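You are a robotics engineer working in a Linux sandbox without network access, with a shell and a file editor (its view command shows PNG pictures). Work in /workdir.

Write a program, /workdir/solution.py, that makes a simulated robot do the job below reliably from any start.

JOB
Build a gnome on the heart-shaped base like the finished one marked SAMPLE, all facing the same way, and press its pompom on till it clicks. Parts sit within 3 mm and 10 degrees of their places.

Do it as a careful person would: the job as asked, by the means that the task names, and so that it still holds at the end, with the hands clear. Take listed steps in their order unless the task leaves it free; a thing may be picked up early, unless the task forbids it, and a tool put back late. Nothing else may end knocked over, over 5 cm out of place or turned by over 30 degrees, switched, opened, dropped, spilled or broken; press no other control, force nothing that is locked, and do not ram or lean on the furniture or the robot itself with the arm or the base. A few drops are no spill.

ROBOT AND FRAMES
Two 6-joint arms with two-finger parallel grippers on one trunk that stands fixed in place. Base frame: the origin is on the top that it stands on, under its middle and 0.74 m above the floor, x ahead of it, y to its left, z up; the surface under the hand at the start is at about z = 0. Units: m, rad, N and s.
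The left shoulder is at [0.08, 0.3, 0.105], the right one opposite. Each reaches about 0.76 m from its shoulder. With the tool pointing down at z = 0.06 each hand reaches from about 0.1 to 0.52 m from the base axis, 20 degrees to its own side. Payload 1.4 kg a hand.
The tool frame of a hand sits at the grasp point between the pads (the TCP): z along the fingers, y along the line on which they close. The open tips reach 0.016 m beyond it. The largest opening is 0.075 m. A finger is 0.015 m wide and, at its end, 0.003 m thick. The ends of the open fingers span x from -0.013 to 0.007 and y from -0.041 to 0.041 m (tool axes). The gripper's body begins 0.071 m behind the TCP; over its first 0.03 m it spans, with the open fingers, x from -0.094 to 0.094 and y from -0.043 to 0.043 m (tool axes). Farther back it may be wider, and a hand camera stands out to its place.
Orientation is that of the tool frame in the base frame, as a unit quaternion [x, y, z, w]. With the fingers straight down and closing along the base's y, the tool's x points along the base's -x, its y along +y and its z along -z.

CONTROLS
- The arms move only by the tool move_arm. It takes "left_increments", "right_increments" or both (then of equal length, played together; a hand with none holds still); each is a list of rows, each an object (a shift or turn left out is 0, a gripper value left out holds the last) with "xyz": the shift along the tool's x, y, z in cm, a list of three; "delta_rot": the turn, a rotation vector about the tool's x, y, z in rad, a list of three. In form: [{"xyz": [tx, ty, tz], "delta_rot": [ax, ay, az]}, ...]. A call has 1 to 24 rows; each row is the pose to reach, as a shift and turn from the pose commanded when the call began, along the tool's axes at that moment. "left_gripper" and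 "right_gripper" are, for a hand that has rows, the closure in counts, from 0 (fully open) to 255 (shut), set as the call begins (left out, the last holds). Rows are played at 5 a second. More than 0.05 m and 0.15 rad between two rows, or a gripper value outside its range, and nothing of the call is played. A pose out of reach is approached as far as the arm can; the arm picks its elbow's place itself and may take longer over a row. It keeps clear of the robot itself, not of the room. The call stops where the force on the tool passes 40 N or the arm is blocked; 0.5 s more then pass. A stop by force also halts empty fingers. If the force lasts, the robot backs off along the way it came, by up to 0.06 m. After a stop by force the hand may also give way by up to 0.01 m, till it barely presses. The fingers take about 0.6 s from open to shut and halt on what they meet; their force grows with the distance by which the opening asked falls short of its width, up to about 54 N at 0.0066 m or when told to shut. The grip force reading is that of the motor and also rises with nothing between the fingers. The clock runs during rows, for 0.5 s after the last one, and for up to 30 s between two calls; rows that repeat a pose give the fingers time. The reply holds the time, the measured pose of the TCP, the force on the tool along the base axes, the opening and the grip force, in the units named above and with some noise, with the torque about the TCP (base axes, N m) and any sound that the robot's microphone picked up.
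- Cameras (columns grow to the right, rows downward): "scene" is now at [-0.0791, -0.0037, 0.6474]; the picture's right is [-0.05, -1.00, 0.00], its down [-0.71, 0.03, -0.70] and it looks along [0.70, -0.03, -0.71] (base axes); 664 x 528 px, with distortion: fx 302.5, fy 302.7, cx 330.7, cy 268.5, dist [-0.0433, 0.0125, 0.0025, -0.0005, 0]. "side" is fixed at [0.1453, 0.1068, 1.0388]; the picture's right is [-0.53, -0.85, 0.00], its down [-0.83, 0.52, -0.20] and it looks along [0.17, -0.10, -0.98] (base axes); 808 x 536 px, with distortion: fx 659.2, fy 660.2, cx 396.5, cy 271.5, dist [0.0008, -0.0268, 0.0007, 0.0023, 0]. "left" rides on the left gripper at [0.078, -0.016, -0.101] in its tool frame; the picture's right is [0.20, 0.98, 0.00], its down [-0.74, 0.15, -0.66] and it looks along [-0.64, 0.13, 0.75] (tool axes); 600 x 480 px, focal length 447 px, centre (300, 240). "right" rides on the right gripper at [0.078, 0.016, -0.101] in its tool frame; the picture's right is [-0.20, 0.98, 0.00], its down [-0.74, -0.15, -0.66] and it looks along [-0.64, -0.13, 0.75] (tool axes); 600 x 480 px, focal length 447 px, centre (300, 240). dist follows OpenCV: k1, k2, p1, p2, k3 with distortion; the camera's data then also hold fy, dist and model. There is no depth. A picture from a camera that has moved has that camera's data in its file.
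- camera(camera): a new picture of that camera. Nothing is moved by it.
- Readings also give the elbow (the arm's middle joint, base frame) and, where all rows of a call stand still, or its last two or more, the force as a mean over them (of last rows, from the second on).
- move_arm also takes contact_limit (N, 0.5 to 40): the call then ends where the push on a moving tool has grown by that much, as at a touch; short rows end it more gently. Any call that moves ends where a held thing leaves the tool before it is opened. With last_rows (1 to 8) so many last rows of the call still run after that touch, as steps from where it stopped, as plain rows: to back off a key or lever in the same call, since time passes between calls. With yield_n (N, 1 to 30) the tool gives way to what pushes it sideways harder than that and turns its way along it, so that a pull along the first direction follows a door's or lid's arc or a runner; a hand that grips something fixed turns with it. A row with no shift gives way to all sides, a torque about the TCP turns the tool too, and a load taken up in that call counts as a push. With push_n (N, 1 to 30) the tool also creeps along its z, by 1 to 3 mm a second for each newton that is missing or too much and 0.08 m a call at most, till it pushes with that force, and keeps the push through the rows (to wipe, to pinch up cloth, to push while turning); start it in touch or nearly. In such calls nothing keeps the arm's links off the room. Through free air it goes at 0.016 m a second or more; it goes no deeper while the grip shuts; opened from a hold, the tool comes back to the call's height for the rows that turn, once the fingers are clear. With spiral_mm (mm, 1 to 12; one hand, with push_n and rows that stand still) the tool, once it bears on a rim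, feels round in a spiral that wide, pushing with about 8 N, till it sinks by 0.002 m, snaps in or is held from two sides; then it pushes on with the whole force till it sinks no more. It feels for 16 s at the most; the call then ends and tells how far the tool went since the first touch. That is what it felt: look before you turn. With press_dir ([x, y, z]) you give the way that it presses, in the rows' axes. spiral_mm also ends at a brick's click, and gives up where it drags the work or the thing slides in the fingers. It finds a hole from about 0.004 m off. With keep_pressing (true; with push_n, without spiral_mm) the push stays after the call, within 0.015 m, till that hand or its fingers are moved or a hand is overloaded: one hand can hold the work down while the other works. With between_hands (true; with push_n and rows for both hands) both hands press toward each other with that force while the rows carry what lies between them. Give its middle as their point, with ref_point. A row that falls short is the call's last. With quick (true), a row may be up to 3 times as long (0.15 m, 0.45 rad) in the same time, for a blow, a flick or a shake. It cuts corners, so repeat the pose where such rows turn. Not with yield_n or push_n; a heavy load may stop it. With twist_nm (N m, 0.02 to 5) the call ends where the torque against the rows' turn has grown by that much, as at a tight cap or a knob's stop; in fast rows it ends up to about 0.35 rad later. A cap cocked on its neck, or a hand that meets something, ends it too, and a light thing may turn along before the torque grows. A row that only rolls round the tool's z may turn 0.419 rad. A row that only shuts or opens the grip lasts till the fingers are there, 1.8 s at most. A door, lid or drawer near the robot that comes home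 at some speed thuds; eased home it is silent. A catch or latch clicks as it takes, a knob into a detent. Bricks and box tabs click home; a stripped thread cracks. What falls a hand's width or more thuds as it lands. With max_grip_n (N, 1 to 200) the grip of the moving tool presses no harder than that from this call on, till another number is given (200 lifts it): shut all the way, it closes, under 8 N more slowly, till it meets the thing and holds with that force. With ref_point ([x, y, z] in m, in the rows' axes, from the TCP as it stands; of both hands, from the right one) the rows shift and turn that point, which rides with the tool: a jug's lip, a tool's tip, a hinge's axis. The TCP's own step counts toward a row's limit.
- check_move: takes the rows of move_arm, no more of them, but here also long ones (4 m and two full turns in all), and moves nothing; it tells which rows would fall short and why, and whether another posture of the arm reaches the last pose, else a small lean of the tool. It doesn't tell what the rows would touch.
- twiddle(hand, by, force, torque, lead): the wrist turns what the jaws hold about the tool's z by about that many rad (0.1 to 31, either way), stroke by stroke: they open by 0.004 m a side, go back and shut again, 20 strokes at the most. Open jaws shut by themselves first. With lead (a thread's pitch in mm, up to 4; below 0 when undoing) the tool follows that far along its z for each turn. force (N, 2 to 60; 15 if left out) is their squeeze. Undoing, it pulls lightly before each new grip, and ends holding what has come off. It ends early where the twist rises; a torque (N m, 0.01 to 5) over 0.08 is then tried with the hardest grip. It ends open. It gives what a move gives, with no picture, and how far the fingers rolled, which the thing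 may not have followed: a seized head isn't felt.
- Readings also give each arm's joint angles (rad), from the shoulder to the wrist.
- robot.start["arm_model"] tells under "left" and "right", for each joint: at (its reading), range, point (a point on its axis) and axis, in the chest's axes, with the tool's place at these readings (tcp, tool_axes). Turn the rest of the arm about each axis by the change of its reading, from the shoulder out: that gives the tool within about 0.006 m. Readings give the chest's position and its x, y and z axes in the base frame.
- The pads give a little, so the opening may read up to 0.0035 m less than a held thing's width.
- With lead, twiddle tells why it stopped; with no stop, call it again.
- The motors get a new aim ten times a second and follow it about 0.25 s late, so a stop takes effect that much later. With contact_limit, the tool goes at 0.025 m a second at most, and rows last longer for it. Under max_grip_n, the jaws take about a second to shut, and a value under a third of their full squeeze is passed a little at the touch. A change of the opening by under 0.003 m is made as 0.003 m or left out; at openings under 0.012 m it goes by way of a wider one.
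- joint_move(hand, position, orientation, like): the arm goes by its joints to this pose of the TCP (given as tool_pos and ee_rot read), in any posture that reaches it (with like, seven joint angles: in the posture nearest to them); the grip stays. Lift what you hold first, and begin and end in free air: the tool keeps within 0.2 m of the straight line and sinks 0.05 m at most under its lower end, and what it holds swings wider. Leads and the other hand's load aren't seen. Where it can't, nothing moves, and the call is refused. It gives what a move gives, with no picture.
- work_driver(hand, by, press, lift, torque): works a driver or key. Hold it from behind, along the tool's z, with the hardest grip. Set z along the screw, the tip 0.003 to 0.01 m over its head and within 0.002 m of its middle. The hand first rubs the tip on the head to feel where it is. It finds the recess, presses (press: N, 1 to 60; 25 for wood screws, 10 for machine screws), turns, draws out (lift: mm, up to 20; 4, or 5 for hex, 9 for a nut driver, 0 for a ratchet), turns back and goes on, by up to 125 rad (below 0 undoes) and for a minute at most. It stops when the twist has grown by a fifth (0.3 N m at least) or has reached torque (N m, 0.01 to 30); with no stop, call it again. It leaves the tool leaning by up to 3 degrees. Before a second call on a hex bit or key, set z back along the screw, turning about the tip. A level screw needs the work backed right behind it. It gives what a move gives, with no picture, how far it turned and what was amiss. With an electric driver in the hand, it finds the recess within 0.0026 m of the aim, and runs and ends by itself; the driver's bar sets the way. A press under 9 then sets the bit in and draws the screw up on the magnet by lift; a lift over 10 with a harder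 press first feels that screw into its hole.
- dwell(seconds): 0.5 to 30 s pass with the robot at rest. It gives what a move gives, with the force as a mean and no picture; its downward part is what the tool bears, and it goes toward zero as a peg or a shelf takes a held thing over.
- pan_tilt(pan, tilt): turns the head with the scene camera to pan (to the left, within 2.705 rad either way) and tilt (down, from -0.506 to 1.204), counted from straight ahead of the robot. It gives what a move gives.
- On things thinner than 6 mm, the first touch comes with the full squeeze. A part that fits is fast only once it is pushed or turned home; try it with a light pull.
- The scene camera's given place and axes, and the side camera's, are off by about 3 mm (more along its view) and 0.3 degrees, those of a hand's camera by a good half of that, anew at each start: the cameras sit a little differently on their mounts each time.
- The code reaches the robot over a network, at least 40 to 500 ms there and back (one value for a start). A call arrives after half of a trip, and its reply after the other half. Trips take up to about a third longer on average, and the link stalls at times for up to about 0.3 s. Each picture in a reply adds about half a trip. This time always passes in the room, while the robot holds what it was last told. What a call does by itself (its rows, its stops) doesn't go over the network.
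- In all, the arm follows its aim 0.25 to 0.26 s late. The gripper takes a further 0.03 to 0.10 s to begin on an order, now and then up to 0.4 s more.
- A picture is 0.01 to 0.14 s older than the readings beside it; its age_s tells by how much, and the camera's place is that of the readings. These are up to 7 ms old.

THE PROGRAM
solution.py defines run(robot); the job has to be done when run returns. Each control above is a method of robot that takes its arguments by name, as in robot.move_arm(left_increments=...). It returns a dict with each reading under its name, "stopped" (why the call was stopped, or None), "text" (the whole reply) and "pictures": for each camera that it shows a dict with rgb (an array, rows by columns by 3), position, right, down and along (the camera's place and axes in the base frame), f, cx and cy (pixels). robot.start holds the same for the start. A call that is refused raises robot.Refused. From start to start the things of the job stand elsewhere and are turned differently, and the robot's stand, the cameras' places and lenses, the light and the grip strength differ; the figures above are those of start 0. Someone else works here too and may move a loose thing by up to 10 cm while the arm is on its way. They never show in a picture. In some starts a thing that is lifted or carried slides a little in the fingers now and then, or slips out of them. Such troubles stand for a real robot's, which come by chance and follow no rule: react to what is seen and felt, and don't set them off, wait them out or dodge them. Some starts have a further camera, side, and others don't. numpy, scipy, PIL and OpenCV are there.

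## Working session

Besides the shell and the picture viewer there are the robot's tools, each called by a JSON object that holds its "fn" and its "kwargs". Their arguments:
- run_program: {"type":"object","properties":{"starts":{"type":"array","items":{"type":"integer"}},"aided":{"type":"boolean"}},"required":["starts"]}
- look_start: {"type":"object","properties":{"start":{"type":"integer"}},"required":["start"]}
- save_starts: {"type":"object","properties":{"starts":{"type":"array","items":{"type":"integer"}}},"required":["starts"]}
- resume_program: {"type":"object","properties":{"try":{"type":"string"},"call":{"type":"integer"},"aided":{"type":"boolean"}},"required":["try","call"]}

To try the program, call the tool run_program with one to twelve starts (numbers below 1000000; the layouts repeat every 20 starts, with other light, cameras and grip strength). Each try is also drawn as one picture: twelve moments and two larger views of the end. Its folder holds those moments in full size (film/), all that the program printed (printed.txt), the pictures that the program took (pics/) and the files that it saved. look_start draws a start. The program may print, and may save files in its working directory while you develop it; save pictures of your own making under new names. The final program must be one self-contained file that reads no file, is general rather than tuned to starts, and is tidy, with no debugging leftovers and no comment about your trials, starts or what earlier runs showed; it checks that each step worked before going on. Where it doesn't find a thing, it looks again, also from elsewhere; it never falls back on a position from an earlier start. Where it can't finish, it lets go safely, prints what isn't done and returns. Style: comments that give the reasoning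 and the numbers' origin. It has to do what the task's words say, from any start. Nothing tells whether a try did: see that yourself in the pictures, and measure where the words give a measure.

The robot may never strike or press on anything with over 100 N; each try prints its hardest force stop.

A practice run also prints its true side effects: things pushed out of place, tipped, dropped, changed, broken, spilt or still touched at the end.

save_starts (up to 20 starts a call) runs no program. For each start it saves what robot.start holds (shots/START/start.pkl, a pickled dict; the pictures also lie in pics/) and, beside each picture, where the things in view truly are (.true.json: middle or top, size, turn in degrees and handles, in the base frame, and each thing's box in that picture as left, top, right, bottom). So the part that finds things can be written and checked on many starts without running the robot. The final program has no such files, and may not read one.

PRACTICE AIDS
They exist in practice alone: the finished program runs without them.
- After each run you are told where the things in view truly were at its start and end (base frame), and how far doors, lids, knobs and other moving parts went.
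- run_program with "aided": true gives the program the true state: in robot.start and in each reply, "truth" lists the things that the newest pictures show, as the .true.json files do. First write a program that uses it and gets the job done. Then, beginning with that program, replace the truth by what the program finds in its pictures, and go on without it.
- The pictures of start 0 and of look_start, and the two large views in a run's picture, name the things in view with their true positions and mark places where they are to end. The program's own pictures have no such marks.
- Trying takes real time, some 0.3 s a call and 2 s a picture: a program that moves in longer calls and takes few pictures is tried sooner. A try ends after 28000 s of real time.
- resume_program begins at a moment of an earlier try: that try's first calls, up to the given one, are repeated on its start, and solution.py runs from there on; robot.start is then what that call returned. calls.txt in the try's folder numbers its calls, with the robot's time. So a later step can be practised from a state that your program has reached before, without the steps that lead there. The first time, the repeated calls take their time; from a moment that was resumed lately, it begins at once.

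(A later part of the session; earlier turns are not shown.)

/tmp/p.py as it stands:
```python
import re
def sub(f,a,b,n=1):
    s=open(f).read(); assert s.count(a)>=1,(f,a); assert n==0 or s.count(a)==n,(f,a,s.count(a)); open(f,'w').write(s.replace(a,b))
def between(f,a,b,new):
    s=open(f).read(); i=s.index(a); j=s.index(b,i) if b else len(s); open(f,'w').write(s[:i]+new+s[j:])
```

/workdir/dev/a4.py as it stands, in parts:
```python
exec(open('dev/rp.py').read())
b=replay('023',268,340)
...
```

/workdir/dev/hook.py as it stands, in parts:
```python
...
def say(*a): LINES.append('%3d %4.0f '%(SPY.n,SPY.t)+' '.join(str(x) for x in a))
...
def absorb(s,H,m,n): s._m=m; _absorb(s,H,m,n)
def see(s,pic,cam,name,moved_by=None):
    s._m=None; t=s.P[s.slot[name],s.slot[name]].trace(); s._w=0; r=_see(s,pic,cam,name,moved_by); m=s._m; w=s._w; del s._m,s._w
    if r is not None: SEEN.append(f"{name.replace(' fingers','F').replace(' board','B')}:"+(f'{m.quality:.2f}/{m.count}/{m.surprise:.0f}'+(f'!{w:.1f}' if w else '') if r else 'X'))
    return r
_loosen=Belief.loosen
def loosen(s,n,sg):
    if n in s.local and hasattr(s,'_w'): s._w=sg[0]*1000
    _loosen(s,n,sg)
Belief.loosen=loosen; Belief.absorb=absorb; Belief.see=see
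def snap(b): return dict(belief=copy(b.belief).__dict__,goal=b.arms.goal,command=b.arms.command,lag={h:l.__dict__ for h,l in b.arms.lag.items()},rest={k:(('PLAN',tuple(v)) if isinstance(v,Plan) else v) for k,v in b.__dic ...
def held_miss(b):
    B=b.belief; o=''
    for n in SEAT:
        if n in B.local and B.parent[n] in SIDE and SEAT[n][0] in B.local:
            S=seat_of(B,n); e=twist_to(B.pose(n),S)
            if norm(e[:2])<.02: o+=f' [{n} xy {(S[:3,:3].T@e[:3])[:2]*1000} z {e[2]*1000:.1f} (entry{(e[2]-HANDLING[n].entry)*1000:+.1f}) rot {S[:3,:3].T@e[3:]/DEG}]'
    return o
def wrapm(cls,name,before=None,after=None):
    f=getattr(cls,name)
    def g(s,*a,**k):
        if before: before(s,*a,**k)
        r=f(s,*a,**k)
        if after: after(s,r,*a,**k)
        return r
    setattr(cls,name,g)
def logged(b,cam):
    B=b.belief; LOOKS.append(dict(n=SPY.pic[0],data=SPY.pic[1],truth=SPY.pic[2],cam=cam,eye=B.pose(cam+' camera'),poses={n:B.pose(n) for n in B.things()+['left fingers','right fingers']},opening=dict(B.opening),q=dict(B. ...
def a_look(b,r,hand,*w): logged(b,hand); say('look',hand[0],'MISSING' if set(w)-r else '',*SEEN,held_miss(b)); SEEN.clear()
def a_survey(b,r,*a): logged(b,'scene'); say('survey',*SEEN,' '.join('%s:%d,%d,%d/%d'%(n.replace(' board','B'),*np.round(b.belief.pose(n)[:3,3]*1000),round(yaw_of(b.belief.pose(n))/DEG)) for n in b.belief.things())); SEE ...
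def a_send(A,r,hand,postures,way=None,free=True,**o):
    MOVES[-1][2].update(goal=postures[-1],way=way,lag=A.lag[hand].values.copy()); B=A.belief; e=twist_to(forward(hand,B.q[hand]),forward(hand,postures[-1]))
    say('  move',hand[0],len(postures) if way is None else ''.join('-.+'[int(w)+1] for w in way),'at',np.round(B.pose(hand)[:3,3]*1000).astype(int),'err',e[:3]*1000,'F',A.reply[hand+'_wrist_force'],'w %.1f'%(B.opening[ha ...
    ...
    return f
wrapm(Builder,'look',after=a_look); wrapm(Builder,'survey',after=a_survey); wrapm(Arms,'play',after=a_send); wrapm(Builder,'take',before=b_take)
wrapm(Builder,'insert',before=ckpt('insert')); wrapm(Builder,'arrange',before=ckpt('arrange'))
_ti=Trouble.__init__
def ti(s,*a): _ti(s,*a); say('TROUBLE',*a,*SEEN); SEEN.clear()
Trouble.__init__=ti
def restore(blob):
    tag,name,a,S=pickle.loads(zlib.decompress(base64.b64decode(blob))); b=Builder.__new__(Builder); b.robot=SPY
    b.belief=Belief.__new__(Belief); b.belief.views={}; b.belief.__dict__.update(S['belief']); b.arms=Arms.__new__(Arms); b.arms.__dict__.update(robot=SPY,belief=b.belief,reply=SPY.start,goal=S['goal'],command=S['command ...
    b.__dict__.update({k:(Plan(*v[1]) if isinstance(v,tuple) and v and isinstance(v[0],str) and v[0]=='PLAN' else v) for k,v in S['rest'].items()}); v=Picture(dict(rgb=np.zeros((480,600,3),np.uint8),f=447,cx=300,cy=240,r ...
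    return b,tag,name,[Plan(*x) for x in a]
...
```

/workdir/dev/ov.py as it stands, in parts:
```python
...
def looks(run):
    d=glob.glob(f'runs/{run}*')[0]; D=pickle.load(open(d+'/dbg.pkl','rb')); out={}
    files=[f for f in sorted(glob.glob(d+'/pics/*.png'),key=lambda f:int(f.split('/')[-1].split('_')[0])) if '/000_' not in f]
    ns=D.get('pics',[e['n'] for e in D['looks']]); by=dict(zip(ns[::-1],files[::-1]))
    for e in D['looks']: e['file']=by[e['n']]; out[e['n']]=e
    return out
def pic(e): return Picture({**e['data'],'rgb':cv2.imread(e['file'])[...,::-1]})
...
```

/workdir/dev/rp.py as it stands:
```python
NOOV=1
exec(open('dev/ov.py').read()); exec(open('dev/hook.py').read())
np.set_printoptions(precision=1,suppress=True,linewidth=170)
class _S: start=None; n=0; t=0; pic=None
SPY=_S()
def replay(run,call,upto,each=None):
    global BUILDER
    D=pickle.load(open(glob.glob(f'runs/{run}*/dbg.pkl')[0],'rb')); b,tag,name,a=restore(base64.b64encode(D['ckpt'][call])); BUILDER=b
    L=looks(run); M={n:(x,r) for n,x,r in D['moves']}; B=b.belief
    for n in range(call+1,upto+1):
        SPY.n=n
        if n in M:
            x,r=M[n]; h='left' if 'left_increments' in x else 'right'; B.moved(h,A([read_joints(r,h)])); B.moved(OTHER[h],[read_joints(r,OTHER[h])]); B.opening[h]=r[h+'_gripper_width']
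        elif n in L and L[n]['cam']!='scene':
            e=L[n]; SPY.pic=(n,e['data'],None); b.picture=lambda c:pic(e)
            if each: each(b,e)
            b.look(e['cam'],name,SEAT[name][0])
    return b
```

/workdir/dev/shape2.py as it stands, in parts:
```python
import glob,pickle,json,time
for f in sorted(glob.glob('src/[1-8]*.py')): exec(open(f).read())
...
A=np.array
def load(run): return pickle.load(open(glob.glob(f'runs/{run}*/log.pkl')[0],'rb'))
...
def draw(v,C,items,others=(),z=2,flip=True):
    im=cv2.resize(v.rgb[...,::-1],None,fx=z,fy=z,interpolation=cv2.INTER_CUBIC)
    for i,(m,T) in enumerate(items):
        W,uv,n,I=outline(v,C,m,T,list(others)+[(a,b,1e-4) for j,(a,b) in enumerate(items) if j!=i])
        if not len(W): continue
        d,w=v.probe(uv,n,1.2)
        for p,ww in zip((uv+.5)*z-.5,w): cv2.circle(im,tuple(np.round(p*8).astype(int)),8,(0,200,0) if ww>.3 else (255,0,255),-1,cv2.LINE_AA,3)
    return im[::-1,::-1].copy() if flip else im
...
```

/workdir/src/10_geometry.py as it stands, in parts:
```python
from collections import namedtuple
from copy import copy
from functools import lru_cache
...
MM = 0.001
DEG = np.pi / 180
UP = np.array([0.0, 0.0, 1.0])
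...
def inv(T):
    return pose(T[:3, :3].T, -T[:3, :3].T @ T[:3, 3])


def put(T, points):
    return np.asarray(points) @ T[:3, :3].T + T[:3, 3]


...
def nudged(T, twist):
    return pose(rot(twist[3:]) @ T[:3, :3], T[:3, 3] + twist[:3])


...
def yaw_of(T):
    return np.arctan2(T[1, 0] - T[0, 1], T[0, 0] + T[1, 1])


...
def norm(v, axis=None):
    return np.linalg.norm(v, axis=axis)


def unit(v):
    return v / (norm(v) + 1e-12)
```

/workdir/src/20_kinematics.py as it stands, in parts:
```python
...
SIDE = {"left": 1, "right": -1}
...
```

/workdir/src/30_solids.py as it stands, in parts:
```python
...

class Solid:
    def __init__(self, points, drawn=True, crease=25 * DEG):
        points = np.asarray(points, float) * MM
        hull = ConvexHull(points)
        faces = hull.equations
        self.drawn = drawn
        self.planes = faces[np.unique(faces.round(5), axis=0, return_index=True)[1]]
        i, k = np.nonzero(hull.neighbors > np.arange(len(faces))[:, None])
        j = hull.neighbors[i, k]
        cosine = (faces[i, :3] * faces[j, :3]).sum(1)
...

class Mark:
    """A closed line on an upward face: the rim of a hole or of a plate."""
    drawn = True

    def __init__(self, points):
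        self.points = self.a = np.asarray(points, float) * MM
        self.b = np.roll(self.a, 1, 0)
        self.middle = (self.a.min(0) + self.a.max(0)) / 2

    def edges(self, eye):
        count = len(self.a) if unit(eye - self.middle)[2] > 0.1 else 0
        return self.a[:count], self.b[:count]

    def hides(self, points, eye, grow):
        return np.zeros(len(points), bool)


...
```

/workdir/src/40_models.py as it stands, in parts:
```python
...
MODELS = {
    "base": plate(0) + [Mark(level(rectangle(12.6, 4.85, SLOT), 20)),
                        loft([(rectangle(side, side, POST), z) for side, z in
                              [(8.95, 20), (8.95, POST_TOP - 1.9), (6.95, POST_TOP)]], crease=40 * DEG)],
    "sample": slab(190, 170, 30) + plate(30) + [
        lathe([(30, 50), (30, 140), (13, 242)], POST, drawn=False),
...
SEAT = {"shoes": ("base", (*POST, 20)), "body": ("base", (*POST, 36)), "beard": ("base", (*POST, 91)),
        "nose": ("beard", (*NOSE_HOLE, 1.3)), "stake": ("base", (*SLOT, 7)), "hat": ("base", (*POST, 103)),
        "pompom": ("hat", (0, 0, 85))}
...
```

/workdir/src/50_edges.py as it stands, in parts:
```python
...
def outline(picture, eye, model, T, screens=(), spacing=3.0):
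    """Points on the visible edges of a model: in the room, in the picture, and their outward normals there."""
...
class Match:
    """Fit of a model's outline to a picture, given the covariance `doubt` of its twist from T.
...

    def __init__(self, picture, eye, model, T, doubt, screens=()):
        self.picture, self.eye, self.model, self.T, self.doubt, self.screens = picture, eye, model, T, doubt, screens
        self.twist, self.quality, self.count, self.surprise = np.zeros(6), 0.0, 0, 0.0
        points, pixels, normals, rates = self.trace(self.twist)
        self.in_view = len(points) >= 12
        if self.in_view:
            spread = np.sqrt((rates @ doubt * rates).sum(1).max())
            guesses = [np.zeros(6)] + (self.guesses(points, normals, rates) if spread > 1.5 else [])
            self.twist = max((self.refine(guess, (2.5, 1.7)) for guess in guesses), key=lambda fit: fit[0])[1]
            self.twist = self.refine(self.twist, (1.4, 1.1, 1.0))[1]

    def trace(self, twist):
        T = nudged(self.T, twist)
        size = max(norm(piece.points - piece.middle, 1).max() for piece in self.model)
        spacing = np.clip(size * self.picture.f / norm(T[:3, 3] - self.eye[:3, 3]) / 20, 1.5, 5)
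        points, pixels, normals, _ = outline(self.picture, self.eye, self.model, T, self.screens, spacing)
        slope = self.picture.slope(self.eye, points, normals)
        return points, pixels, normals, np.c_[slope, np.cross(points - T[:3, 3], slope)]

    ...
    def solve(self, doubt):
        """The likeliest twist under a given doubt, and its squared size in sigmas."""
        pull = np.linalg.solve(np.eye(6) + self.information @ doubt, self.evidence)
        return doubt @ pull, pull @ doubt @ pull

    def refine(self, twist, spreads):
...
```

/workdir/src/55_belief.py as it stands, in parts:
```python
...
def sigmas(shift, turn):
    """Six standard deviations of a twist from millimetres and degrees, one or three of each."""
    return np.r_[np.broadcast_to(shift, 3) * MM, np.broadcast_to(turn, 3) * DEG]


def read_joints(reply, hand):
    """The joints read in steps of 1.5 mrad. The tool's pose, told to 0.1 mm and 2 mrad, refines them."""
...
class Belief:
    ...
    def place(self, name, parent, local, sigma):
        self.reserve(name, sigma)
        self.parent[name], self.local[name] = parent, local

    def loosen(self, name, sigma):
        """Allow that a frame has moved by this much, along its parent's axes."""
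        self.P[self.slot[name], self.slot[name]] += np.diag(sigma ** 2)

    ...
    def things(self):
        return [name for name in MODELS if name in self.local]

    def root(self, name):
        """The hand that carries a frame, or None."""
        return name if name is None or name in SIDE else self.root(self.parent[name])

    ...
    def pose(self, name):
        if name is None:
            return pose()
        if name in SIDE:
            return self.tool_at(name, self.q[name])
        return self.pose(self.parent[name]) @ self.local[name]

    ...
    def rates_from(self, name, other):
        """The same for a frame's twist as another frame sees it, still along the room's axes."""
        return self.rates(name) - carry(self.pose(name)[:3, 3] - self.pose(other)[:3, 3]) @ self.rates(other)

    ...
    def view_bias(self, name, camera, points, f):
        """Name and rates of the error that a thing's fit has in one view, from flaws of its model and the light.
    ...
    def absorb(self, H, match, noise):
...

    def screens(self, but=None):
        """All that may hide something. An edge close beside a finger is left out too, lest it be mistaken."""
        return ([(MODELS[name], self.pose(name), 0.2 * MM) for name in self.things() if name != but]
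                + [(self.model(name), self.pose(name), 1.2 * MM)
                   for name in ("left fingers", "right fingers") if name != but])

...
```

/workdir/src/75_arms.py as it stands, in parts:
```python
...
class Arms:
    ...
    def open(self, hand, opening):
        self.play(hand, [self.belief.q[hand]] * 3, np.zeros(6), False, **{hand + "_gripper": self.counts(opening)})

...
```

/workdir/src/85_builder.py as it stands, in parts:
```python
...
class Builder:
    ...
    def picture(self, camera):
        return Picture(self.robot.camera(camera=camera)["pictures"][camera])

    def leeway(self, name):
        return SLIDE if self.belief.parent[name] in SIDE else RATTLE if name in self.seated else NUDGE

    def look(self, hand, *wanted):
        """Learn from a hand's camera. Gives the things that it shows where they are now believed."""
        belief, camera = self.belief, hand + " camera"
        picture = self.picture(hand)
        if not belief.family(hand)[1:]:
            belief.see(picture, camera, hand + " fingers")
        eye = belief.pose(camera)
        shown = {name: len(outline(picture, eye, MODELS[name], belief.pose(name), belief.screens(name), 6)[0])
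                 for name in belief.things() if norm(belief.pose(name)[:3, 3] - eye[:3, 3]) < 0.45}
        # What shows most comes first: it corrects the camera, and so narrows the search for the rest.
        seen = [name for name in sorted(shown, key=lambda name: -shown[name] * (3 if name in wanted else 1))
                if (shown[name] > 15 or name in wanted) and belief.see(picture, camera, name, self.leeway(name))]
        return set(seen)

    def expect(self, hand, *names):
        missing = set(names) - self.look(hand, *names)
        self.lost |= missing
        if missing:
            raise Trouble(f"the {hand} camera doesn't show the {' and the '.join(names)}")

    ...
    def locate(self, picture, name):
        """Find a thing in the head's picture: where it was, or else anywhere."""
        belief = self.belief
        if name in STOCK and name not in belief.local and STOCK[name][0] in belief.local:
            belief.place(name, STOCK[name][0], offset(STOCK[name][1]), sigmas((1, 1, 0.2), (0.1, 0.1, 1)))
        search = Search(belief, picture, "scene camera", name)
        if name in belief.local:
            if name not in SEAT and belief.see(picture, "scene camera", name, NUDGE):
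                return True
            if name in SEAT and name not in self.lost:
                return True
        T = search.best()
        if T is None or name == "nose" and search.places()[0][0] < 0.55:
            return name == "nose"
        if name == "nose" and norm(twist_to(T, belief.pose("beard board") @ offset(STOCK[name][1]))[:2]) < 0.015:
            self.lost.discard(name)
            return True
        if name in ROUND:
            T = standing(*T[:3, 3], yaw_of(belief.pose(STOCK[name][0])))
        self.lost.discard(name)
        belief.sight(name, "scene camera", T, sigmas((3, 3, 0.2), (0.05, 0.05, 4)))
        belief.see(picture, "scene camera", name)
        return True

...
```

{"fn": "run_program", "kwargs": {"starts": [4,5,6,7,8,9], "aided": true}}

```text
start 4: the program ran to its end; ended at 679 s after 407 calls; force stops 0; side effects: none; picture: runs/026_start4/film.png
truly, at the start (base frame, m): gnome base middle [0.357, -0.125, 0.064], turned 75.0 degrees; gnome shoe block middle [0.297, 0.205, 0.023], turned -90.0 degrees; gnome body middle [0.395, 0.115, 0.043], turned -90.0 degrees; gnome beard middle [0.395, 0.205, 0.052], turned -90.0 degrees; gnome nose middle [0.214, -0.118, 0.013], turned 69.0 degrees; gnome hat middle [0.343, -0.521, 0.075], turned -111.0 degrees; heart stake middle [0.397, -0.435, 0.054], turned -111.0 degrees; pink pompom middle [0.277, -0.415, 0.04], turned -111.0 degrees; beard board middle [0.345, 0.16, 0.041], turned -90.0 degrees; hat board middle [0.311, -0.45, 0.014], turned -111.0 degrees
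truly, at the end (base frame, m): gnome base middle [0.362, -0.115, 0.064], turned -77.0 degrees; gnome shoe block middle [0.365, -0.101, 0.028], turned -77.0 degrees; gnome body middle [0.377, -0.098, 0.064], turned -77.0 degrees; gnome beard middle [0.367, -0.1, 0.074], turned -78.0 degrees; gnome nose middle [0.344, -0.104, 0.105], turned 54.0 degrees; gnome hat middle [0.377, -0.098, 0.15], turned -78.0 degrees; heart stake middle [0.403, -0.159, 0.058], turned -77.0 degrees; pink pompom middle [0.377, -0.098, 0.2], turned -62.0 degrees; hat board middle [0.311, -0.45, 0.014], turned -111.0 degrees; beard board middle [0.344, 0.16, 0.041], turned -90.0 degrees; sample gnome middle [0.598, -0.265, 0.121], turned -79.0 degrees
399  660 !!  snap

start 5: the program ran to its end; ended at 607 s after 308 calls; force stops 0; side effects: none; picture: runs/026_start5/film.png
truly, at the start (base frame, m): gnome base middle [0.325, -0.072, 0.064], turned -139.0 degrees; gnome shoe block middle [0.297, 0.305, 0.023], turned -90.0 degrees; gnome body middle [0.395, 0.215, 0.043], turned -90.0 degrees; gnome beard middle [0.395, 0.305, 0.052], turned -90.0 degrees; gnome nose middle [0.294, 0.086, 0.013], turned -132.0 degrees; gnome hat middle [0.406, -0.359, 0.075], turned -75.0 degrees; heart stake middle [0.398, -0.258, 0.054], turned -75.0 degrees; pink pompom middle [0.289, -0.313, 0.04], turned -75.0 degrees; beard board middle [0.345, 0.26, 0.041], turned -90.0 degrees; hat board middle [0.338, -0.32, 0.014], turned -75.0 degrees; sample gnome middle [0.61, -0.22, 0.121], turned -69.0 degrees
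truly, at the end (base frame, m): gnome base middle [0.322, -0.071, 0.064], turned -69.0 degrees; gnome shoe block middle [0.322, -0.056, 0.028], turned -68.0 degrees; gnome body middle [0.334, -0.051, 0.064], turned -68.0 degrees; gnome beard middle [0.324, -0.055, 0.074], turned -68.0 degrees; gnome nose middle [0.303, -0.064, 0.105], turned -67.0 degrees; gnome hat middle [0.334, -0.051, 0.15], turned -69.0 degrees; heart stake middle [0.369, -0.108, 0.058], turned -68.0 degrees; pink pompom middle [0.334, -0.051, 0.2], turned -22.0 degrees; hat board middle [0.338, -0.32, 0.014], turned -75.0 degrees; beard board middle [0.345, 0.26, 0.041], turned -90.0 degrees
 15   51 TROUBLE the left camera doesn't show the shoes
299  585 !!  snap

start 6: the program ran to its end; ended at 501 s after 362 calls; force stops 0; side effects: none; picture: runs/026_start6/film.png
truly, at the start (base frame, m): gnome base middle [0.31, 0.026, 0.064], turned -123.0 degrees; gnome shoe block middle [0.297, 0.405, 0.023], turned -90.0 degrees; gnome body middle [0.395, 0.315, 0.043], turned -90.0 degrees; gnome beard middle [0.395, 0.405, 0.052], turned -90.0 degrees; gnome nose middle [0.29, 0.315, 0.02], turned -90.0 degrees; gnome hat middle [0.369, -0.281, 0.075], turned -97.0 degrees; heart stake middle [0.402, -0.184, 0.054], turned -97.0 degrees; pink pompom middle [0.28, -0.193, 0.04], turned -97.0 degrees; beard board middle [0.345, 0.36, 0.041], turned -90.0 degrees; hat board middle [0.322, -0.219, 0.014], turned -97.0 degrees; sample gnome middle [0.6, -0.15, 0.121], turned -98.0 degrees
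truly, at the end (base frame, m): gnome base middle [0.309, 0.025, 0.064], turned -97.0 degrees; gnome shoe block middle [0.316, 0.039, 0.028], turned -98.0 degrees; gnome body middle [0.328, 0.037, 0.064], turned -96.0 degrees; gnome beard middle [0.319, 0.038, 0.074], turned -97.0 degrees; gnome nose middle [0.296, 0.041, 0.105], turned -111.0 degrees; gnome hat middle [0.329, 0.036, 0.15], turned -98.0 degrees; heart stake middle [0.332, -0.03, 0.058], turned -97.0 degrees; pink pompom middle [0.329, 0.036, 0.2], turned -69.0 degrees; beard board middle [0.345, 0.36, 0.041], turned -90.0 degrees; hat board middle [0.322, -0.219, 0.014], turned -97.0 degrees
353  481 !!  snap

start 7: the program ran to its end; ended at 584 s after 332 calls; force stops 0; side effects: none; picture: runs/026_start7/film.png
truly, at the start (base frame, m): gnome base middle [0.305, -0.038, 0.064], turned -158.0 degrees; gnome shoe block middle [0.247, 0.255, 0.023], turned -90.0 degrees; gnome body middle [0.345, 0.165, 0.043], turned -90.0 degrees; gnome beard middle [0.345, 0.255, 0.052], turned -90.0 degrees; gnome nose middle [0.13, -0.036, 0.013], turned -146.0 degrees; gnome hat middle [0.342, -0.411, 0.075], turned -58.0 degrees; heart stake middle [0.306, -0.316, 0.054], turned -58.0 degrees; pink pompom middle [0.217, -0.4, 0.04], turned -58.0 degrees; hat board middle [0.266, -0.393, 0.014], turned -58.0 degrees; beard board middle [0.295, 0.21, 0.041], turned -90.0 degrees; sample gnome middle [0.557, -0.306, 0.121], turned -88.0 degrees
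truly, at the end (base frame, m): gnome base middle [0.311, -0.039, 0.064], turned -87.0 degrees; gnome shoe block middle [0.316, -0.025, 0.028], turned -87.0 degrees; gnome body middle [0.328, -0.025, 0.064], turned -88.0 degrees; gnome beard middle [0.318, -0.025, 0.074], turned -87.0 degrees; gnome nose middle [0.295, -0.026, 0.105], turned -173.0 degrees; gnome hat middle [0.328, -0.025, 0.15], turned -87.0 degrees; heart stake middle [0.343, -0.09, 0.058], turned -87.0 degrees; pink pompom middle [0.328, -0.025, 0.2], turned 46.0 degrees; hat board middle [0.266, -0.393, 0.014], turned -58.0 degrees; beard board middle [0.295, 0.21, 0.041], turned -90.0 degrees; sample gnome middle [0.557, -0.306, 0.121], turned -88.0 degrees
324  564 !!  snap

start 8: the program ran to its end; ended at 478 s after 307 calls; force stops 0; side effects: none; picture: runs/026_start8/film.png
truly, at the start (base frame, m): gnome base middle [0.259, -0.034, 0.064], turned 10.0 degrees; gnome shoe block middle [0.247, 0.355, 0.023], turned -90.0 degrees; gnome body middle [0.345, 0.265, 0.043], turned -90.0 degrees; gnome beard middle [0.345, 0.355, 0.052], turned -90.0 degrees; gnome nose middle [0.397, 0.088, 0.013], turned -115.0 degrees; gnome hat middle [0.343, -0.357, 0.075], turned -89.0 degrees; heart stake middle [0.361, -0.257, 0.054], turned -89.0 degrees; pink pompom middle [0.242, -0.283, 0.04], turned -89.0 degrees; beard board middle [0.295, 0.31, 0.041], turned -90.0 degrees; hat board middle [0.287, -0.303, 0.014], turned -89.0 degrees; sample gnome middle [0.553, -0.22, 0.121], turned -112.0 degrees
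truly, at the end (base frame, m): gnome base middle [0.258, -0.035, 0.064], turned -112.0 degrees; gnome shoe block middle [0.269, -0.024, 0.028], turned -113.0 degrees; gnome body middle [0.28, -0.029, 0.064], turned -113.0 degrees; gnome beard middle [0.271, -0.025, 0.074], turned -112.0 degrees; gnome nose middle [0.25, -0.016, 0.105], turned -138.0 degrees; gnome hat middle [0.28, -0.028, 0.15], turned -112.0 degrees; heart stake middle [0.266, -0.094, 0.058], turned -112.0 degrees; pink pompom middle [0.28, -0.028, 0.2], turned -67.0 degrees; hat board middle [0.287, -0.303, 0.014], turned -89.0 degrees; beard board middle [0.295, 0.31, 0.041], turned -90.0 degrees; sample gnome middle [0.553, -0.22, 0.121], turned -112.0 degrees
298  460 !!  snap

start 9: the program ran to its end; ended at 188 s after 79 calls; force stops 0; side effects: none; picture: runs/026_start9/film.png
truly, at the start (base frame, m): gnome base middle [0.305, 0.034, 0.064], turned 105.0 degrees; gnome shoe block middle [0.247, 0.355, 0.023], turned -90.0 degrees; gnome body middle [0.345, 0.265, 0.043], turned -90.0 degrees; gnome beard middle [0.345, 0.355, 0.052], turned -90.0 degrees; gnome nose middle [0.167, -0.036, 0.013], turned 61.0 degrees; gnome hat middle [0.324, -0.337, 0.075], turned -85.0 degrees; heart stake middle [0.334, -0.236, 0.054], turned -85.0 degrees; pink pompom middle [0.218, -0.271, 0.04], turned -85.0 degrees; beard board middle [0.295, 0.31, 0.041], turned -90.0 degrees; hat board middle [0.264, -0.287, 0.014], turned -85.0 degrees; sample gnome middle [0.571, -0.194, 0.121], turned -104.0 degrees
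truly, at the end (base frame, m): gnome base middle [0.349, 0.063, 0.064], turned -104.0 degrees; gnome shoe block middle [0.247, 0.355, 0.023], turned -90.0 degrees; gnome body middle [0.345, 0.265, 0.043], turned -90.0 degrees; gnome beard middle [0.345, 0.355, 0.052], turned -90.0 degrees; gnome nose middle [0.167, -0.036, 0.013], turned 61.0 degrees; gnome hat middle [0.324, -0.337, 0.075], turned -85.0 degrees; heart stake middle [0.334, -0.236, 0.054], turned -85.0 degrees; pink pompom middle [0.218, -0.271, 0.04], turned -85.0 degrees; beard board middle [0.295, 0.31, 0.041], turned -90.0 degrees; hat board middle [0.264, -0.287, 0.014], turned -85.0 degrees; sample gnome middle [0.571, -0.194, 0.121], turned -104.0 degrees
 17   47 TROUBLE the right camera doesn't show the base
 46  113 TROUBLE the left camera doesn't show the base
 54  137 TROUBLE the left camera doesn't show the base
 79  188 TROUBLE the left camera doesn't show the shoes
```

```bash
cd /workdir
grep -v "move" runs/026_start9/log.txt | sed 's/\(left\|right\)F:[^ ]* //; s/sample:[0-9-]*,.*//' | cut -c1-190 | tail -n +5; python3 dev/ov.py 026_start9 3 0.75 $(grep -B1 TROUBLE runs/026_start9/log.txt | awk '$3=="look"{print $1}') $(awk '$3=="survey"{print $1}' runs/026_start9/log.txt | sed -n '2p;3p')
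```

```text
 12   31 == CKPT arrange shoes
 12   31 == take base right cost 0.3 az -180 pitch 36 turn 91
 15   44 look r  base:0.83/350/14!4.0 beardB:0.91/49/1 
 17   47 look r MISSING base:X 
 17   47 TROUBLE the right camera doesn't show the base
 23   58 survey beardB:0.87/108/0 hatB:0.89/108/1 base:X base:0.89/162/0 sample:0.62/126/7 base:338,81,0/104 
 23   58 == CKPT arrange shoes
 23   58 == take base right cost 0.3 az -180 pitch 36 turn 92
 26   72 look r  base:0.84/345/6!4.0 beardB:0.93/64/1 
 28   75 look r  base:0.67/81/2 
 30   76 look r  base:0.74/147/4 
 32   78 look r  base:0.75/185/2 beardB:0.88/23/0 
 37   89 look r  base:0.71/170/1 beardB:0.62/93/6 
 41   94 look r  base:0.62/100/1 beardB:0.91/103/9!4.0 body:0.81/133/1 
 41   94 == take base left cost 0.2 az 0 pitch 36 turn 60
 46  113 look l MISSING base:X 
 46  113 TROUBLE the left camera doesn't show the base
 51  124 survey beardB:0.75/114/7!4.0 hatB:0.89/107/0 base:0.87/162/8 sample:0.65/126/0 base:339,73,0/-164 
 51  124 == CKPT arrange shoes
 51  124 == take base left cost 0.3 az 0 pitch 36 turn 61
 54  137 look l MISSING base:X 
 54  137 TROUBLE the left camera doesn't show the base
 59  149 survey beardB:0.79/115/3 hatB:0.89/107/0 base:0.88/162/0 sample:0.64/126/0 base:339,73,0/-164 
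 59  149 == CKPT arrange shoes
 59  149 == take base left cost 0.3 az 0 pitch 36 turn 61
 62  161 look l  base:0.51/269/11!4.0 
 64  164 look l  base:0.65/96/15!4.0 stake:0.50/179/14 
 66  166 look l  base:0.88/132/4!2.4 stake:0.64/153/3!2.4 
 68  167 look l  base:0.85/162/2 sample:0.71/110/17!4.0 stake:0.58/164/3 
 72  176 look l  base:0.83/164/5 sample:0.86/84/10!4.0 
 76  180 look l  base:0.82/100/2 
 76  180 == take shoes left cost 1.5 az -20 pitch 50 turn 0
 79  188 look l MISSING shoes:X beardB:0.58/136/10!4.0 beard:X body:0.51/145/6!4.0 
 79  188 TROUBLE the left camera doesn't show the shoes
```

View /workdir/v/a.png

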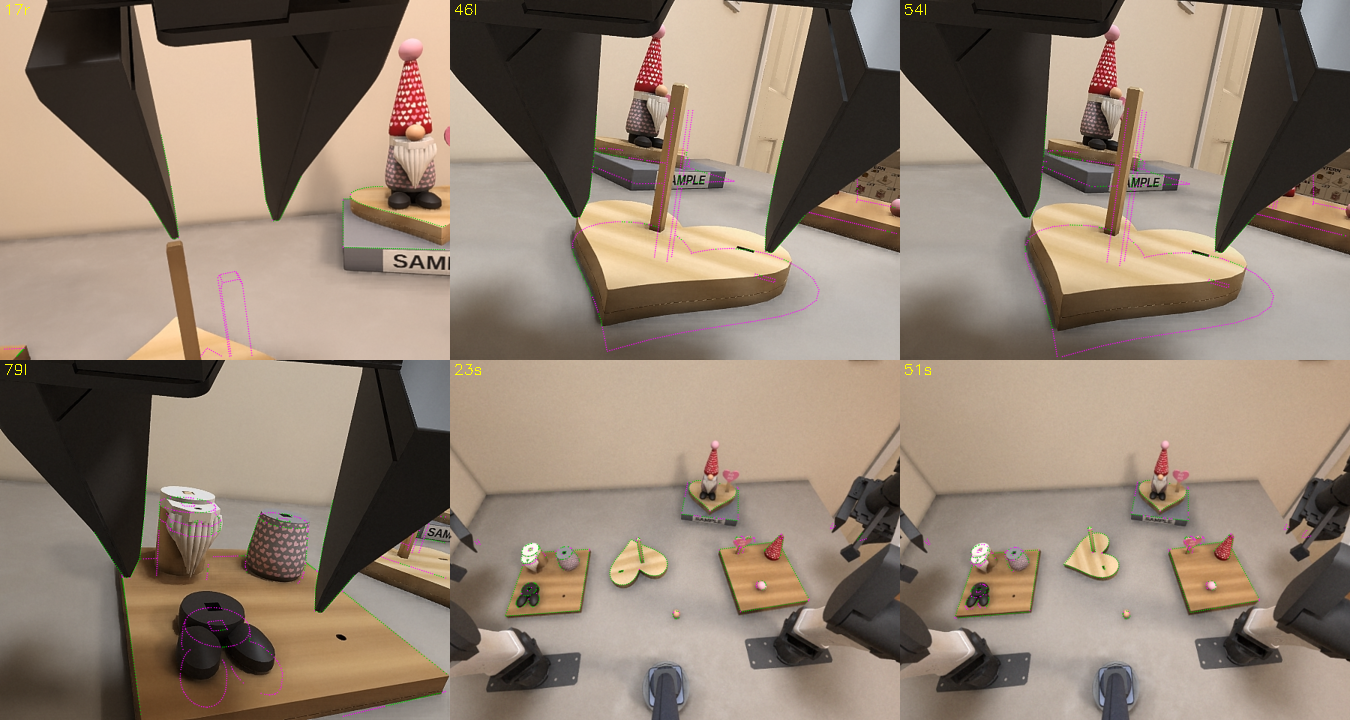

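```bash
cd /workdir; grep -v "move" runs/026_start9/log.txt | head -4 | cut -c1-400; for s in 4 5 6 7 8; do grep look runs/026_start$s/log.txt | head -3 | cut -c1-200; done; python3 dev/ov.py 026_start9 2 0.9 $(awk '$3=="look"{print $1}' runs/026_start9/log.txt | head -2)
```

```text
  6   10 survey beardB:0.70/153/0 hatB:0.85/118/0 base:0.89/161/0 sample:0.64/126/0 nose:0.59/25/1 base:313,37,0/104 sample:578,-193,0/-104 beardB:303,314,0/-90 hatB:270,-285,0/-85 shoes:268,359,15/-90 body:353,269,15/-90 beard:363,359,69/-90 nose:171,-33,0/-90 stake:341,-234,3/-85 hat:329,-335,28/-85 pompom:226,-268,28/-85
  8   21 look l  leftF:0.96/89/3 beardB:0.70/170/16 shoes:X body:X beard:X 
 10   26 look r  rightF:0.98/89/1 hatB:0.49/151/8 stake:0.57/90/15!4.0 hat:X pompom:X 
 12   31 look r  rightF:0.98/89/0 sample:0.64/206/16!4.0 
  8   24 look l  leftF:0.96/88/2 beardB:0.91/166/1 shoes:0.82/303/0 body:0.79/131/1 beard:0.72/56/0 base:0.96/20/0 
 10   30 look r  rightF:0.88/88/1 hatB:0.89/148/1 stake:0.74/191/3 hat:0.68/94/1 pompom:0.77/144/5 
 12   36 look r  rightF:0.98/88/0 sample:0.70/215/5 
  8   25 look l  leftF:0.90/87/1 beardB:0.74/183/1 shoes:X body:0.78/106/6!2.4 nose:0.82/48/6 beard:0.71/41/7 
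 10   32 look r  rightF:0.95/85/3 hatB:0.67/176/3 stake:0.69/127/8 hat:0.80/95/6!4.0 pompom:0.85/121/14 
 12   38 look r  rightF:0.96/85/0 sample:0.82/211/10!4.0 
  8   22 look l  leftF:0.92/83/2 beardB:0.53/175/4 shoes:0.89/269/5!2.4 body:0.76/129/6 beard:0.66/46/2 nose:0.75/84/6 
 10   29 look r  rightF:0.96/88/0 hatB:0.79/103/8 stake:0.74/150/12!4.0 hat:0.72/89/4 sample:0.83/35/7 pompom:X 
 12   34 look r  rightF:0.99/87/0 sample:0.81/212/10!4.0 
  8   22 look l  leftF:0.96/89/0 beardB:0.71/113/1 shoes:0.89/249/2 beard:0.81/188/0 body:0.68/125/2 
 10   28 look r  rightF:0.92/82/4 hatB:0.86/160/2 hat:0.64/91/1 stake:0.83/119/3 pompom:0.76/140/4 
 12   35 look r  rightF:0.95/82/0 sample:0.67/219/1 
  8   21 look l  leftF:0.98/87/2 beardB:0.71/202/1 shoes:0.87/277/9!4.0 body:0.72/130/14 beard:0.68/35/1 
 10   27 look r  rightF:0.98/87/0 hatB:0.93/178/1 stake:0.71/147/5 hat:0.71/93/0 pompom:0.75/139/8 sample:0.88/42/4 
 12   32 look r  rightF:0.98/87/0 sample:0.69/212/4 stake:0.69/83/3 
```

View /workdir/v/a.png

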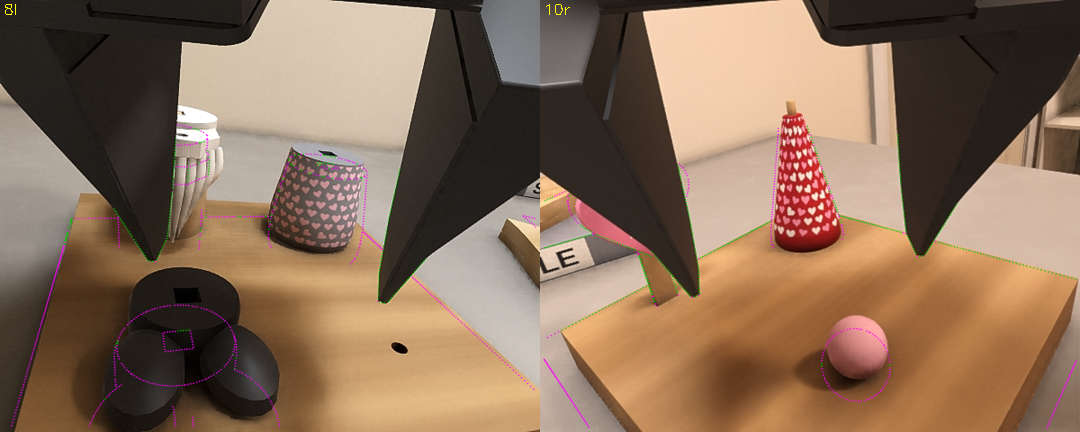

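```bash
cd /workdir; cat > /tmp/e.py <<'E'
exec(open('dev/p.py').read())
f='src/30_solids.py'
sub(f,"class Solid:\n",'''class Piece:
    def moved(self, T):
        other = copy(self)
        other.a, other.b, other.points, other.middle = (put(T, p) for p in (self.a, self.b, self.points, self.middle))
        other.normals, other.planes = [n @ T[:3, :3].T for n in self.normals], self.planes @ inv(T)
        return other


class Solid(Piece):
''')
sub(f,'class Mark:\n','class Mark(Piece):\n')
sub(f,'''    drawn = True

    def __init__(self, points):''','''    drawn, normals, planes = True, [UP], np.zeros((0, 4))

    def __init__(self, points):''')
sub(f,"unit(eye - self.middle)[2] > 0.1","unit(eye - self.middle) @ self.normals[0] > 0.1")
f='src/50_edges.py'
between(f,"    def __init__(self, picture, eye, model, T, doubt, screens=()):","    def trace(",'''    def __init__(self, picture, eye, model, T, doubt, screens=(), guide=None):
        """Where the doubt is wide, `guide(doubt)` may give a first twist in place of the coarse search."""
        self.picture, self.eye, self.model, self.T, self.doubt, self.screens = picture, eye, model, T, doubt, screens
        self.twist, self.quality, self.count, self.surprise = np.zeros(6), 0.0, 0, 0.0
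        points, pixels, normals, rates = self.trace(self.twist)
        self.in_view = len(points) >= 12
        if self.in_view:
            guesses = [np.zeros(6)]
            if np.sqrt((rates @ doubt * rates).sum(1).max()) > 1.5:
                guesses = [guide(doubt)] if guide else guesses + self.guesses(points, normals, rates)
            self.twist = max((self.refine(guess, (2.5, 1.7)) for guess in guesses), key=lambda fit: fit[0])[1]
            self.twist = self.refine(self.twist, (1.4, 1.1, 1.0))[1]

''')
f='src/55_belief.py'
between(f,"    def screens(self, but=None):",None,'''    def screens(self, *but):
        """All that may hide something. An edge close beside a finger is left out too, lest it be mistaken."""
        return ([(MODELS[name], self.pose(name), 0.2 * MM) for name in self.things() if name not in but]
                + [(self.model(name), self.pose(name), 1.2 * MM)
                   for name in ("left fingers", "right fingers") if name not in but])

    def see(self, picture, camera, name, moved_by=None):
        """Fit a frame's model to a picture and learn from it. Gives the merit of the fit: 0 if there is none.

        If it does not fit where it should be, it may have moved by the standard deviations `moved_by`.
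        """
        eye, model, screens, family = self.pose(camera), self.model(name), self.screens(name), self.family(name)
        points = outline(picture, eye, model, self.pose(name), screens)[0]
        if len(points) < 8:
            return 0
        key, bias = self.view_bias(name, camera, points, picture.f)
        H = self.rates_from(name, camera)
        H[:, self.slot[key]] = bias
        noise = 0.4 ** 2 * bias @ bias.T
        T, doubt, share = nudged(self.pose(name), bias @ self.terms[key]), H @ self.P @ H.T + noise, 0

        def guide(doubt):
            # A bare outline is easily mistaken; together with all that stands on the thing it is not.
            whole = [piece.moved(inv(self.pose(name)) @ self.pose(kin)) for kin in family for piece in MODELS[kin]]
            return Match(picture, eye, whole, T, doubt, self.screens(*family)).twist

        def fit(doubt):
            return Match(picture, eye, model, T, doubt, screens, guide if family[1:] else None)

        match = fit(doubt)
        if match.in_view and moved_by is not None and (match.quality < 0.62 or match.surprise > 14):
            # The thing may have moved, or an arm between it and the camera, unless this picture has just placed that.
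            arms = ({self.root(name)} ^ {self.root(camera)}) - picture.tied - {None}
            loose = {name: moved_by, **{hand + " wobble": self.JOLT for hand in arms}}
            extra = sum(H[:, self.slot[key]] * sigma ** 2 @ H[:, self.slot[key]].T for key, sigma in loose.items())
            wider = fit(doubt + extra)
            if wider.quality > max(0.5, match.quality + (0.1 if match.surprise < 14 else -0.02)) and wider.surprise < 20:
                # No more is given up of what is known than the picture calls for.
                share = next((s for s in (0, 0.04, 0.08, 0.16, 0.3, 0.6) if wider.solve(doubt + s ** 2 * extra)[1] < 8), 1)
                for key, sigma in loose.items():
                    self.loosen(key, share * sigma)
                match = wider
        if match.quality < 0.45 or match.surprise > 30:
            return 0
        self.absorb(H, match, noise)
        picture.tied |= {self.root(name)} ^ {self.root(camera)}
        return (match.quality - 0.3) * (1 - 0.3 * share) / 0.5

    def see_all(self, picture, camera, leeways, wanted):
        """Learn from all things near a camera, and give those that fit.

        What is fitted first corrects the camera, and so narrows the search for the rest.
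        If they then fit badly, the first may have been mistaken, and another is tried as the first.
        """
        eye, trials = self.pose(camera), []
        shown = {name: len(outline(picture, eye, MODELS[name], self.pose(name), self.screens(name), 6)[0])
                 for name in self.things() if norm(self.pose(name)[:3, 3] - eye[:3, 3]) < 0.45}
        weights = {name: np.sqrt(count) * (2 if name in wanted else 1)
                   for name, count in shown.items() if count > (3 if name in wanted else 15)}
        order = sorted(weights, key=lambda name: -weights[name])
        for first in order[:3]:
            trial, picture.tied = deepcopy(self), set()
            merits = {name: trial.see(picture, camera, name, leeways[name]) for name in sorted(order, key=first.__ne__)}
            score = sum(weights[name] * merits[name] for name in order) / sum(weights.values())
            trials.append((score - 0.03 * len(trials), trial, {name for name in order if merits[name]}))
            if score > 0.75:
                break
        _, trial, seen = max(trials, key=lambda trial: trial[0], default=(0, self, set()))
        self.__dict__ = trial.__dict__
        return seen


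''')
sub('src/10_geometry.py',"from copy import copy","from copy import copy, deepcopy")
f='src/85_builder.py'
between(f,"        eye = belief.pose(camera)\n        shown","    def expect",'''        return belief.see_all(picture, camera, {name: self.leeway(name) for name in belief.things()}, wanted)

''')
f='dev/hook.py'
between(f,"def see(s,pic","_loosen=",'''def see(s,pic,cam,name,moved_by=None):
    s._m=None; s._w=0; r=_see(s,pic,cam,name,moved_by); m=s._m; w=s._w; del s._m,s._w
    s.__dict__.setdefault('_seen',[]).append(f"{name.replace(' fingers','F').replace(' board','B')}:"+(f'{m.quality:.2f}/{m.count}/{m.surprise:.0f}'+(f'!{w:.1f}' if w else '') if r else 'X')); NSEE[0]+=1
    return r
NSEE=[0]; BEFORE=[None]
def seen(B):
    o=B.__dict__.pop('_seen',[]); o+=['(retried)']*(NSEE[0]>len(o)); NSEE[0]=0; return o
''')
between(f,"def a_look","def a_send",'''def b_look(b,hand,*w): BEFORE[0]=pickle.dumps(('look',w,[],snap(b)))
def a_look(b,r,hand,*w):
    logged(b,hand); S=seen(b.belief); say('look',hand[0],'MISSING' if set(w)-r else '',*S,held_miss(b))
    if set(w)-r or SPY.n<14 or any(x in ' '.join(S) for x in(':X','!2','!4','!3','retried')): LOOKS[-1]['before']=zlib.compress(BEFORE[0])
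def a_survey(b,r,*a): logged(b,'scene'); say('survey',*seen(b.belief),' '.join('%s:%d,%d,%d/%d'%(n.replace(' board','B'),*np.round(b.belief.pose(n)[:3,3]*1000),round(yaw_of(b.belief.pose(n))/DEG)) for n in b.belief.things()))
''')
sub(f,"wrapm(Builder,'look',after=a_look)","wrapm(Builder,'look',b_look,a_look)")
sub(f,"say('TROUBLE',*a,*SEEN); SEEN.clear()","say('TROUBLE',*a)")
E
python3 /tmp/e.py
cat > dev/first.py <<'E'
exec(open('dev/rp.py').read())
class R: pass
for run in sys.argv[1:]:
    D=pickle.load(open(glob.glob(f'runs/{run}*/dbg.pkl')[0],'rb')); r=R(); r.start=pickle.load(open(f"shots/{run.split('start')[1]}/start.pkl",'rb'))
    BUILDER=b=Builder(r); B=b.belief; L=looks(run); M={n:(x,r) for n,x,r in D['moves']}; W=['beard board','hat board','sample']; LINES.clear(); t=time.time()
    for n in range(1,20):
        SPY.n=n
        if n in M:
            for h in SIDE: B.moved(h,A([read_joints(M[n][1],h)]))
        elif n in L and W:
            e=L[n]; v=pic(e); SPY.pic=(n,e['data'],None); b.picture=lambda c:v
            if e['cam']=='scene':
                B.place('scene camera',None,v.told,sigmas(4,.35)); [b.locate(v,k) for k in ("beard board", "hat board", "base", "sample", *SEAT)]; seen(B)
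            else: b.look(e['cam'],W.pop(0))
    print(run,'%.1f'%(time.time()-t)); print('\n'.join(re.sub(r'\w+F:\S+ ','',x[14:]) for x in LINES))
E
sed -i 's/^import glob,pickle,json,time/import glob,pickle,json,time,re/' dev/shape2.py; python3 dev/first.py 026_start{4,5,6,7,8,9} 023_start3 018_start1
```

```text
Traceback (most recent call last):
  File "/workdir/dev/first.py", line 14, in <module>
    else: b.look(e['cam'],W.pop(0))
          ~~~~~~^^^^^^^^^^^^^^^^^^^
  File "<string>", line 42, in g
  File "<string>", line 49, in b_look
_pickle.PicklingError: Can't pickle <function <lambda> at 0x7f3690f24680>: attribute lookup <lambda> on __main__ failed
```

```bash
cd /workdir; sed -i "s/if k not in('robot','belief','arms','lens')/if k not in('robot','belief','arms','lens','picture')/" dev/hook.py; python3 dev/first.py 026_start{4,5,6,7,8,9} 023_start3 018_start1
```

```text
026_start4 5.6
l  beardB:0.91/166/1 shoes:0.82/303/0 body:0.79/131/1 beard:0.72/56/0 base:0.96/20/0 
r  hatB:0.89/148/1 stake:0.74/191/3 hat:0.68/94/1 pompom:0.77/144/5 
r  sample:0.70/215/5 
026_start5 5.5
l  beardB:0.90/188/1 shoes:X body:0.79/136/1 nose:0.80/48/0 beard:0.71/41/0 
r  hatB:0.68/186/3 stake:0.73/140/7 hat:0.82/108/5 pompom:0.87/136/1 
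r  sample:0.82/211/10 
026_start6 5.6
l  beardB:0.86/180/4 shoes:0.89/271/0 body:0.77/131/1 beard:0.67/46/0 nose:0.75/101/0 
r  hatB:0.80/102/8 stake:0.74/150/11!4.0 hat:0.72/89/5 sample:0.79/34/8 pompom:X 
r  sample:0.81/212/20 
026_start7 5.3
l  beardB:0.67/172/1 shoes:0.88/283/6 beard:0.80/167/1 body:0.63/121/4 
r  hatB:0.86/159/2 hat:0.64/91/1 stake:0.83/119/3 pompom:0.76/140/4 
r  sample:0.67/219/1 
026_start8 5.2
l  beardB:0.89/206/3 shoes:0.86/307/1 body:0.73/132/1 beard:0.71/38/0 
r  hatB:0.93/179/1 stake:0.71/147/5 hat:0.72/98/0 pompom:0.75/139/8 sample:0.87/42/5 
r  sample:0.69/212/4 stake:0.70/82/3 
026_start9 4.0
l  beardB:0.76/155/6 shoes:0.84/331/1 body:0.77/154/1 beard:0.70/47/0 
r  hatB:0.93/189/3 stake:0.68/92/3 hat:0.75/63/0 pompom:0.87/138/8 
r  sample:0.65/206/3 
023_start3 4.0
l  beardB:0.89/183/0 shoes:0.86/299/0 body:0.77/162/1 beard:0.74/50/0 
r  hatB:0.80/152/3 stake:0.73/145/6 hat:0.64/90/6 sample:0.72/69/5 pompom:0.91/134/0 
r  sample:0.68/206/11 Traceback (most recent call last):
  File "/workdir/dev/first.py", line 5, in <module>
    BUILDER=b=Builder(r); B=b.belief; L=looks(run); M={n:(x,r) for n,x,r in D['moves']}; W=['beard board','hat board','sample']; LINES.clear(); t=time.time()
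                                                                            ~^^^^^^^^^
KeyError: 'moves'
```

```bash
cd /workdir; cat >> dev/rp.py <<'E'
def shot(B,v,hand,sc=.75):
    its=[(B.model(n),B.pose(n)) for n in B.things()+['left fingers','right fingers']]
    return cv2.resize(draw(v,B.pose(hand+' camera'),its,flip=hand!='scene'),(int(600*sc),int(480*sc)),interpolation=cv2.INTER_AREA)
def relook(run,n):
    global BUILDER
    e=looks(run)[n]; b,tag,w,_=restore(base64.b64encode(e['before'])); BUILDER=b; v=pic(e); SPY.n=n; SPY.pic=(n,e['data'],None); b.picture=lambda c:v
    b.look(e['cam'],*w); return b,v,e
E
sed -i "s/            else: b.look(e\['cam'\],W.pop(0))/            else: b.look(e['cam'],W.pop(0)); IMS.append(shot(B,v,e['cam']))/; s/^class R: pass/class R: pass\nIMS=[]/" dev/first.py; echo "tile(IMS[:6],3)" >> dev/first.py; python3 dev/first.py 026_start{6,7} >/dev/null
```

```text
(no output)
```

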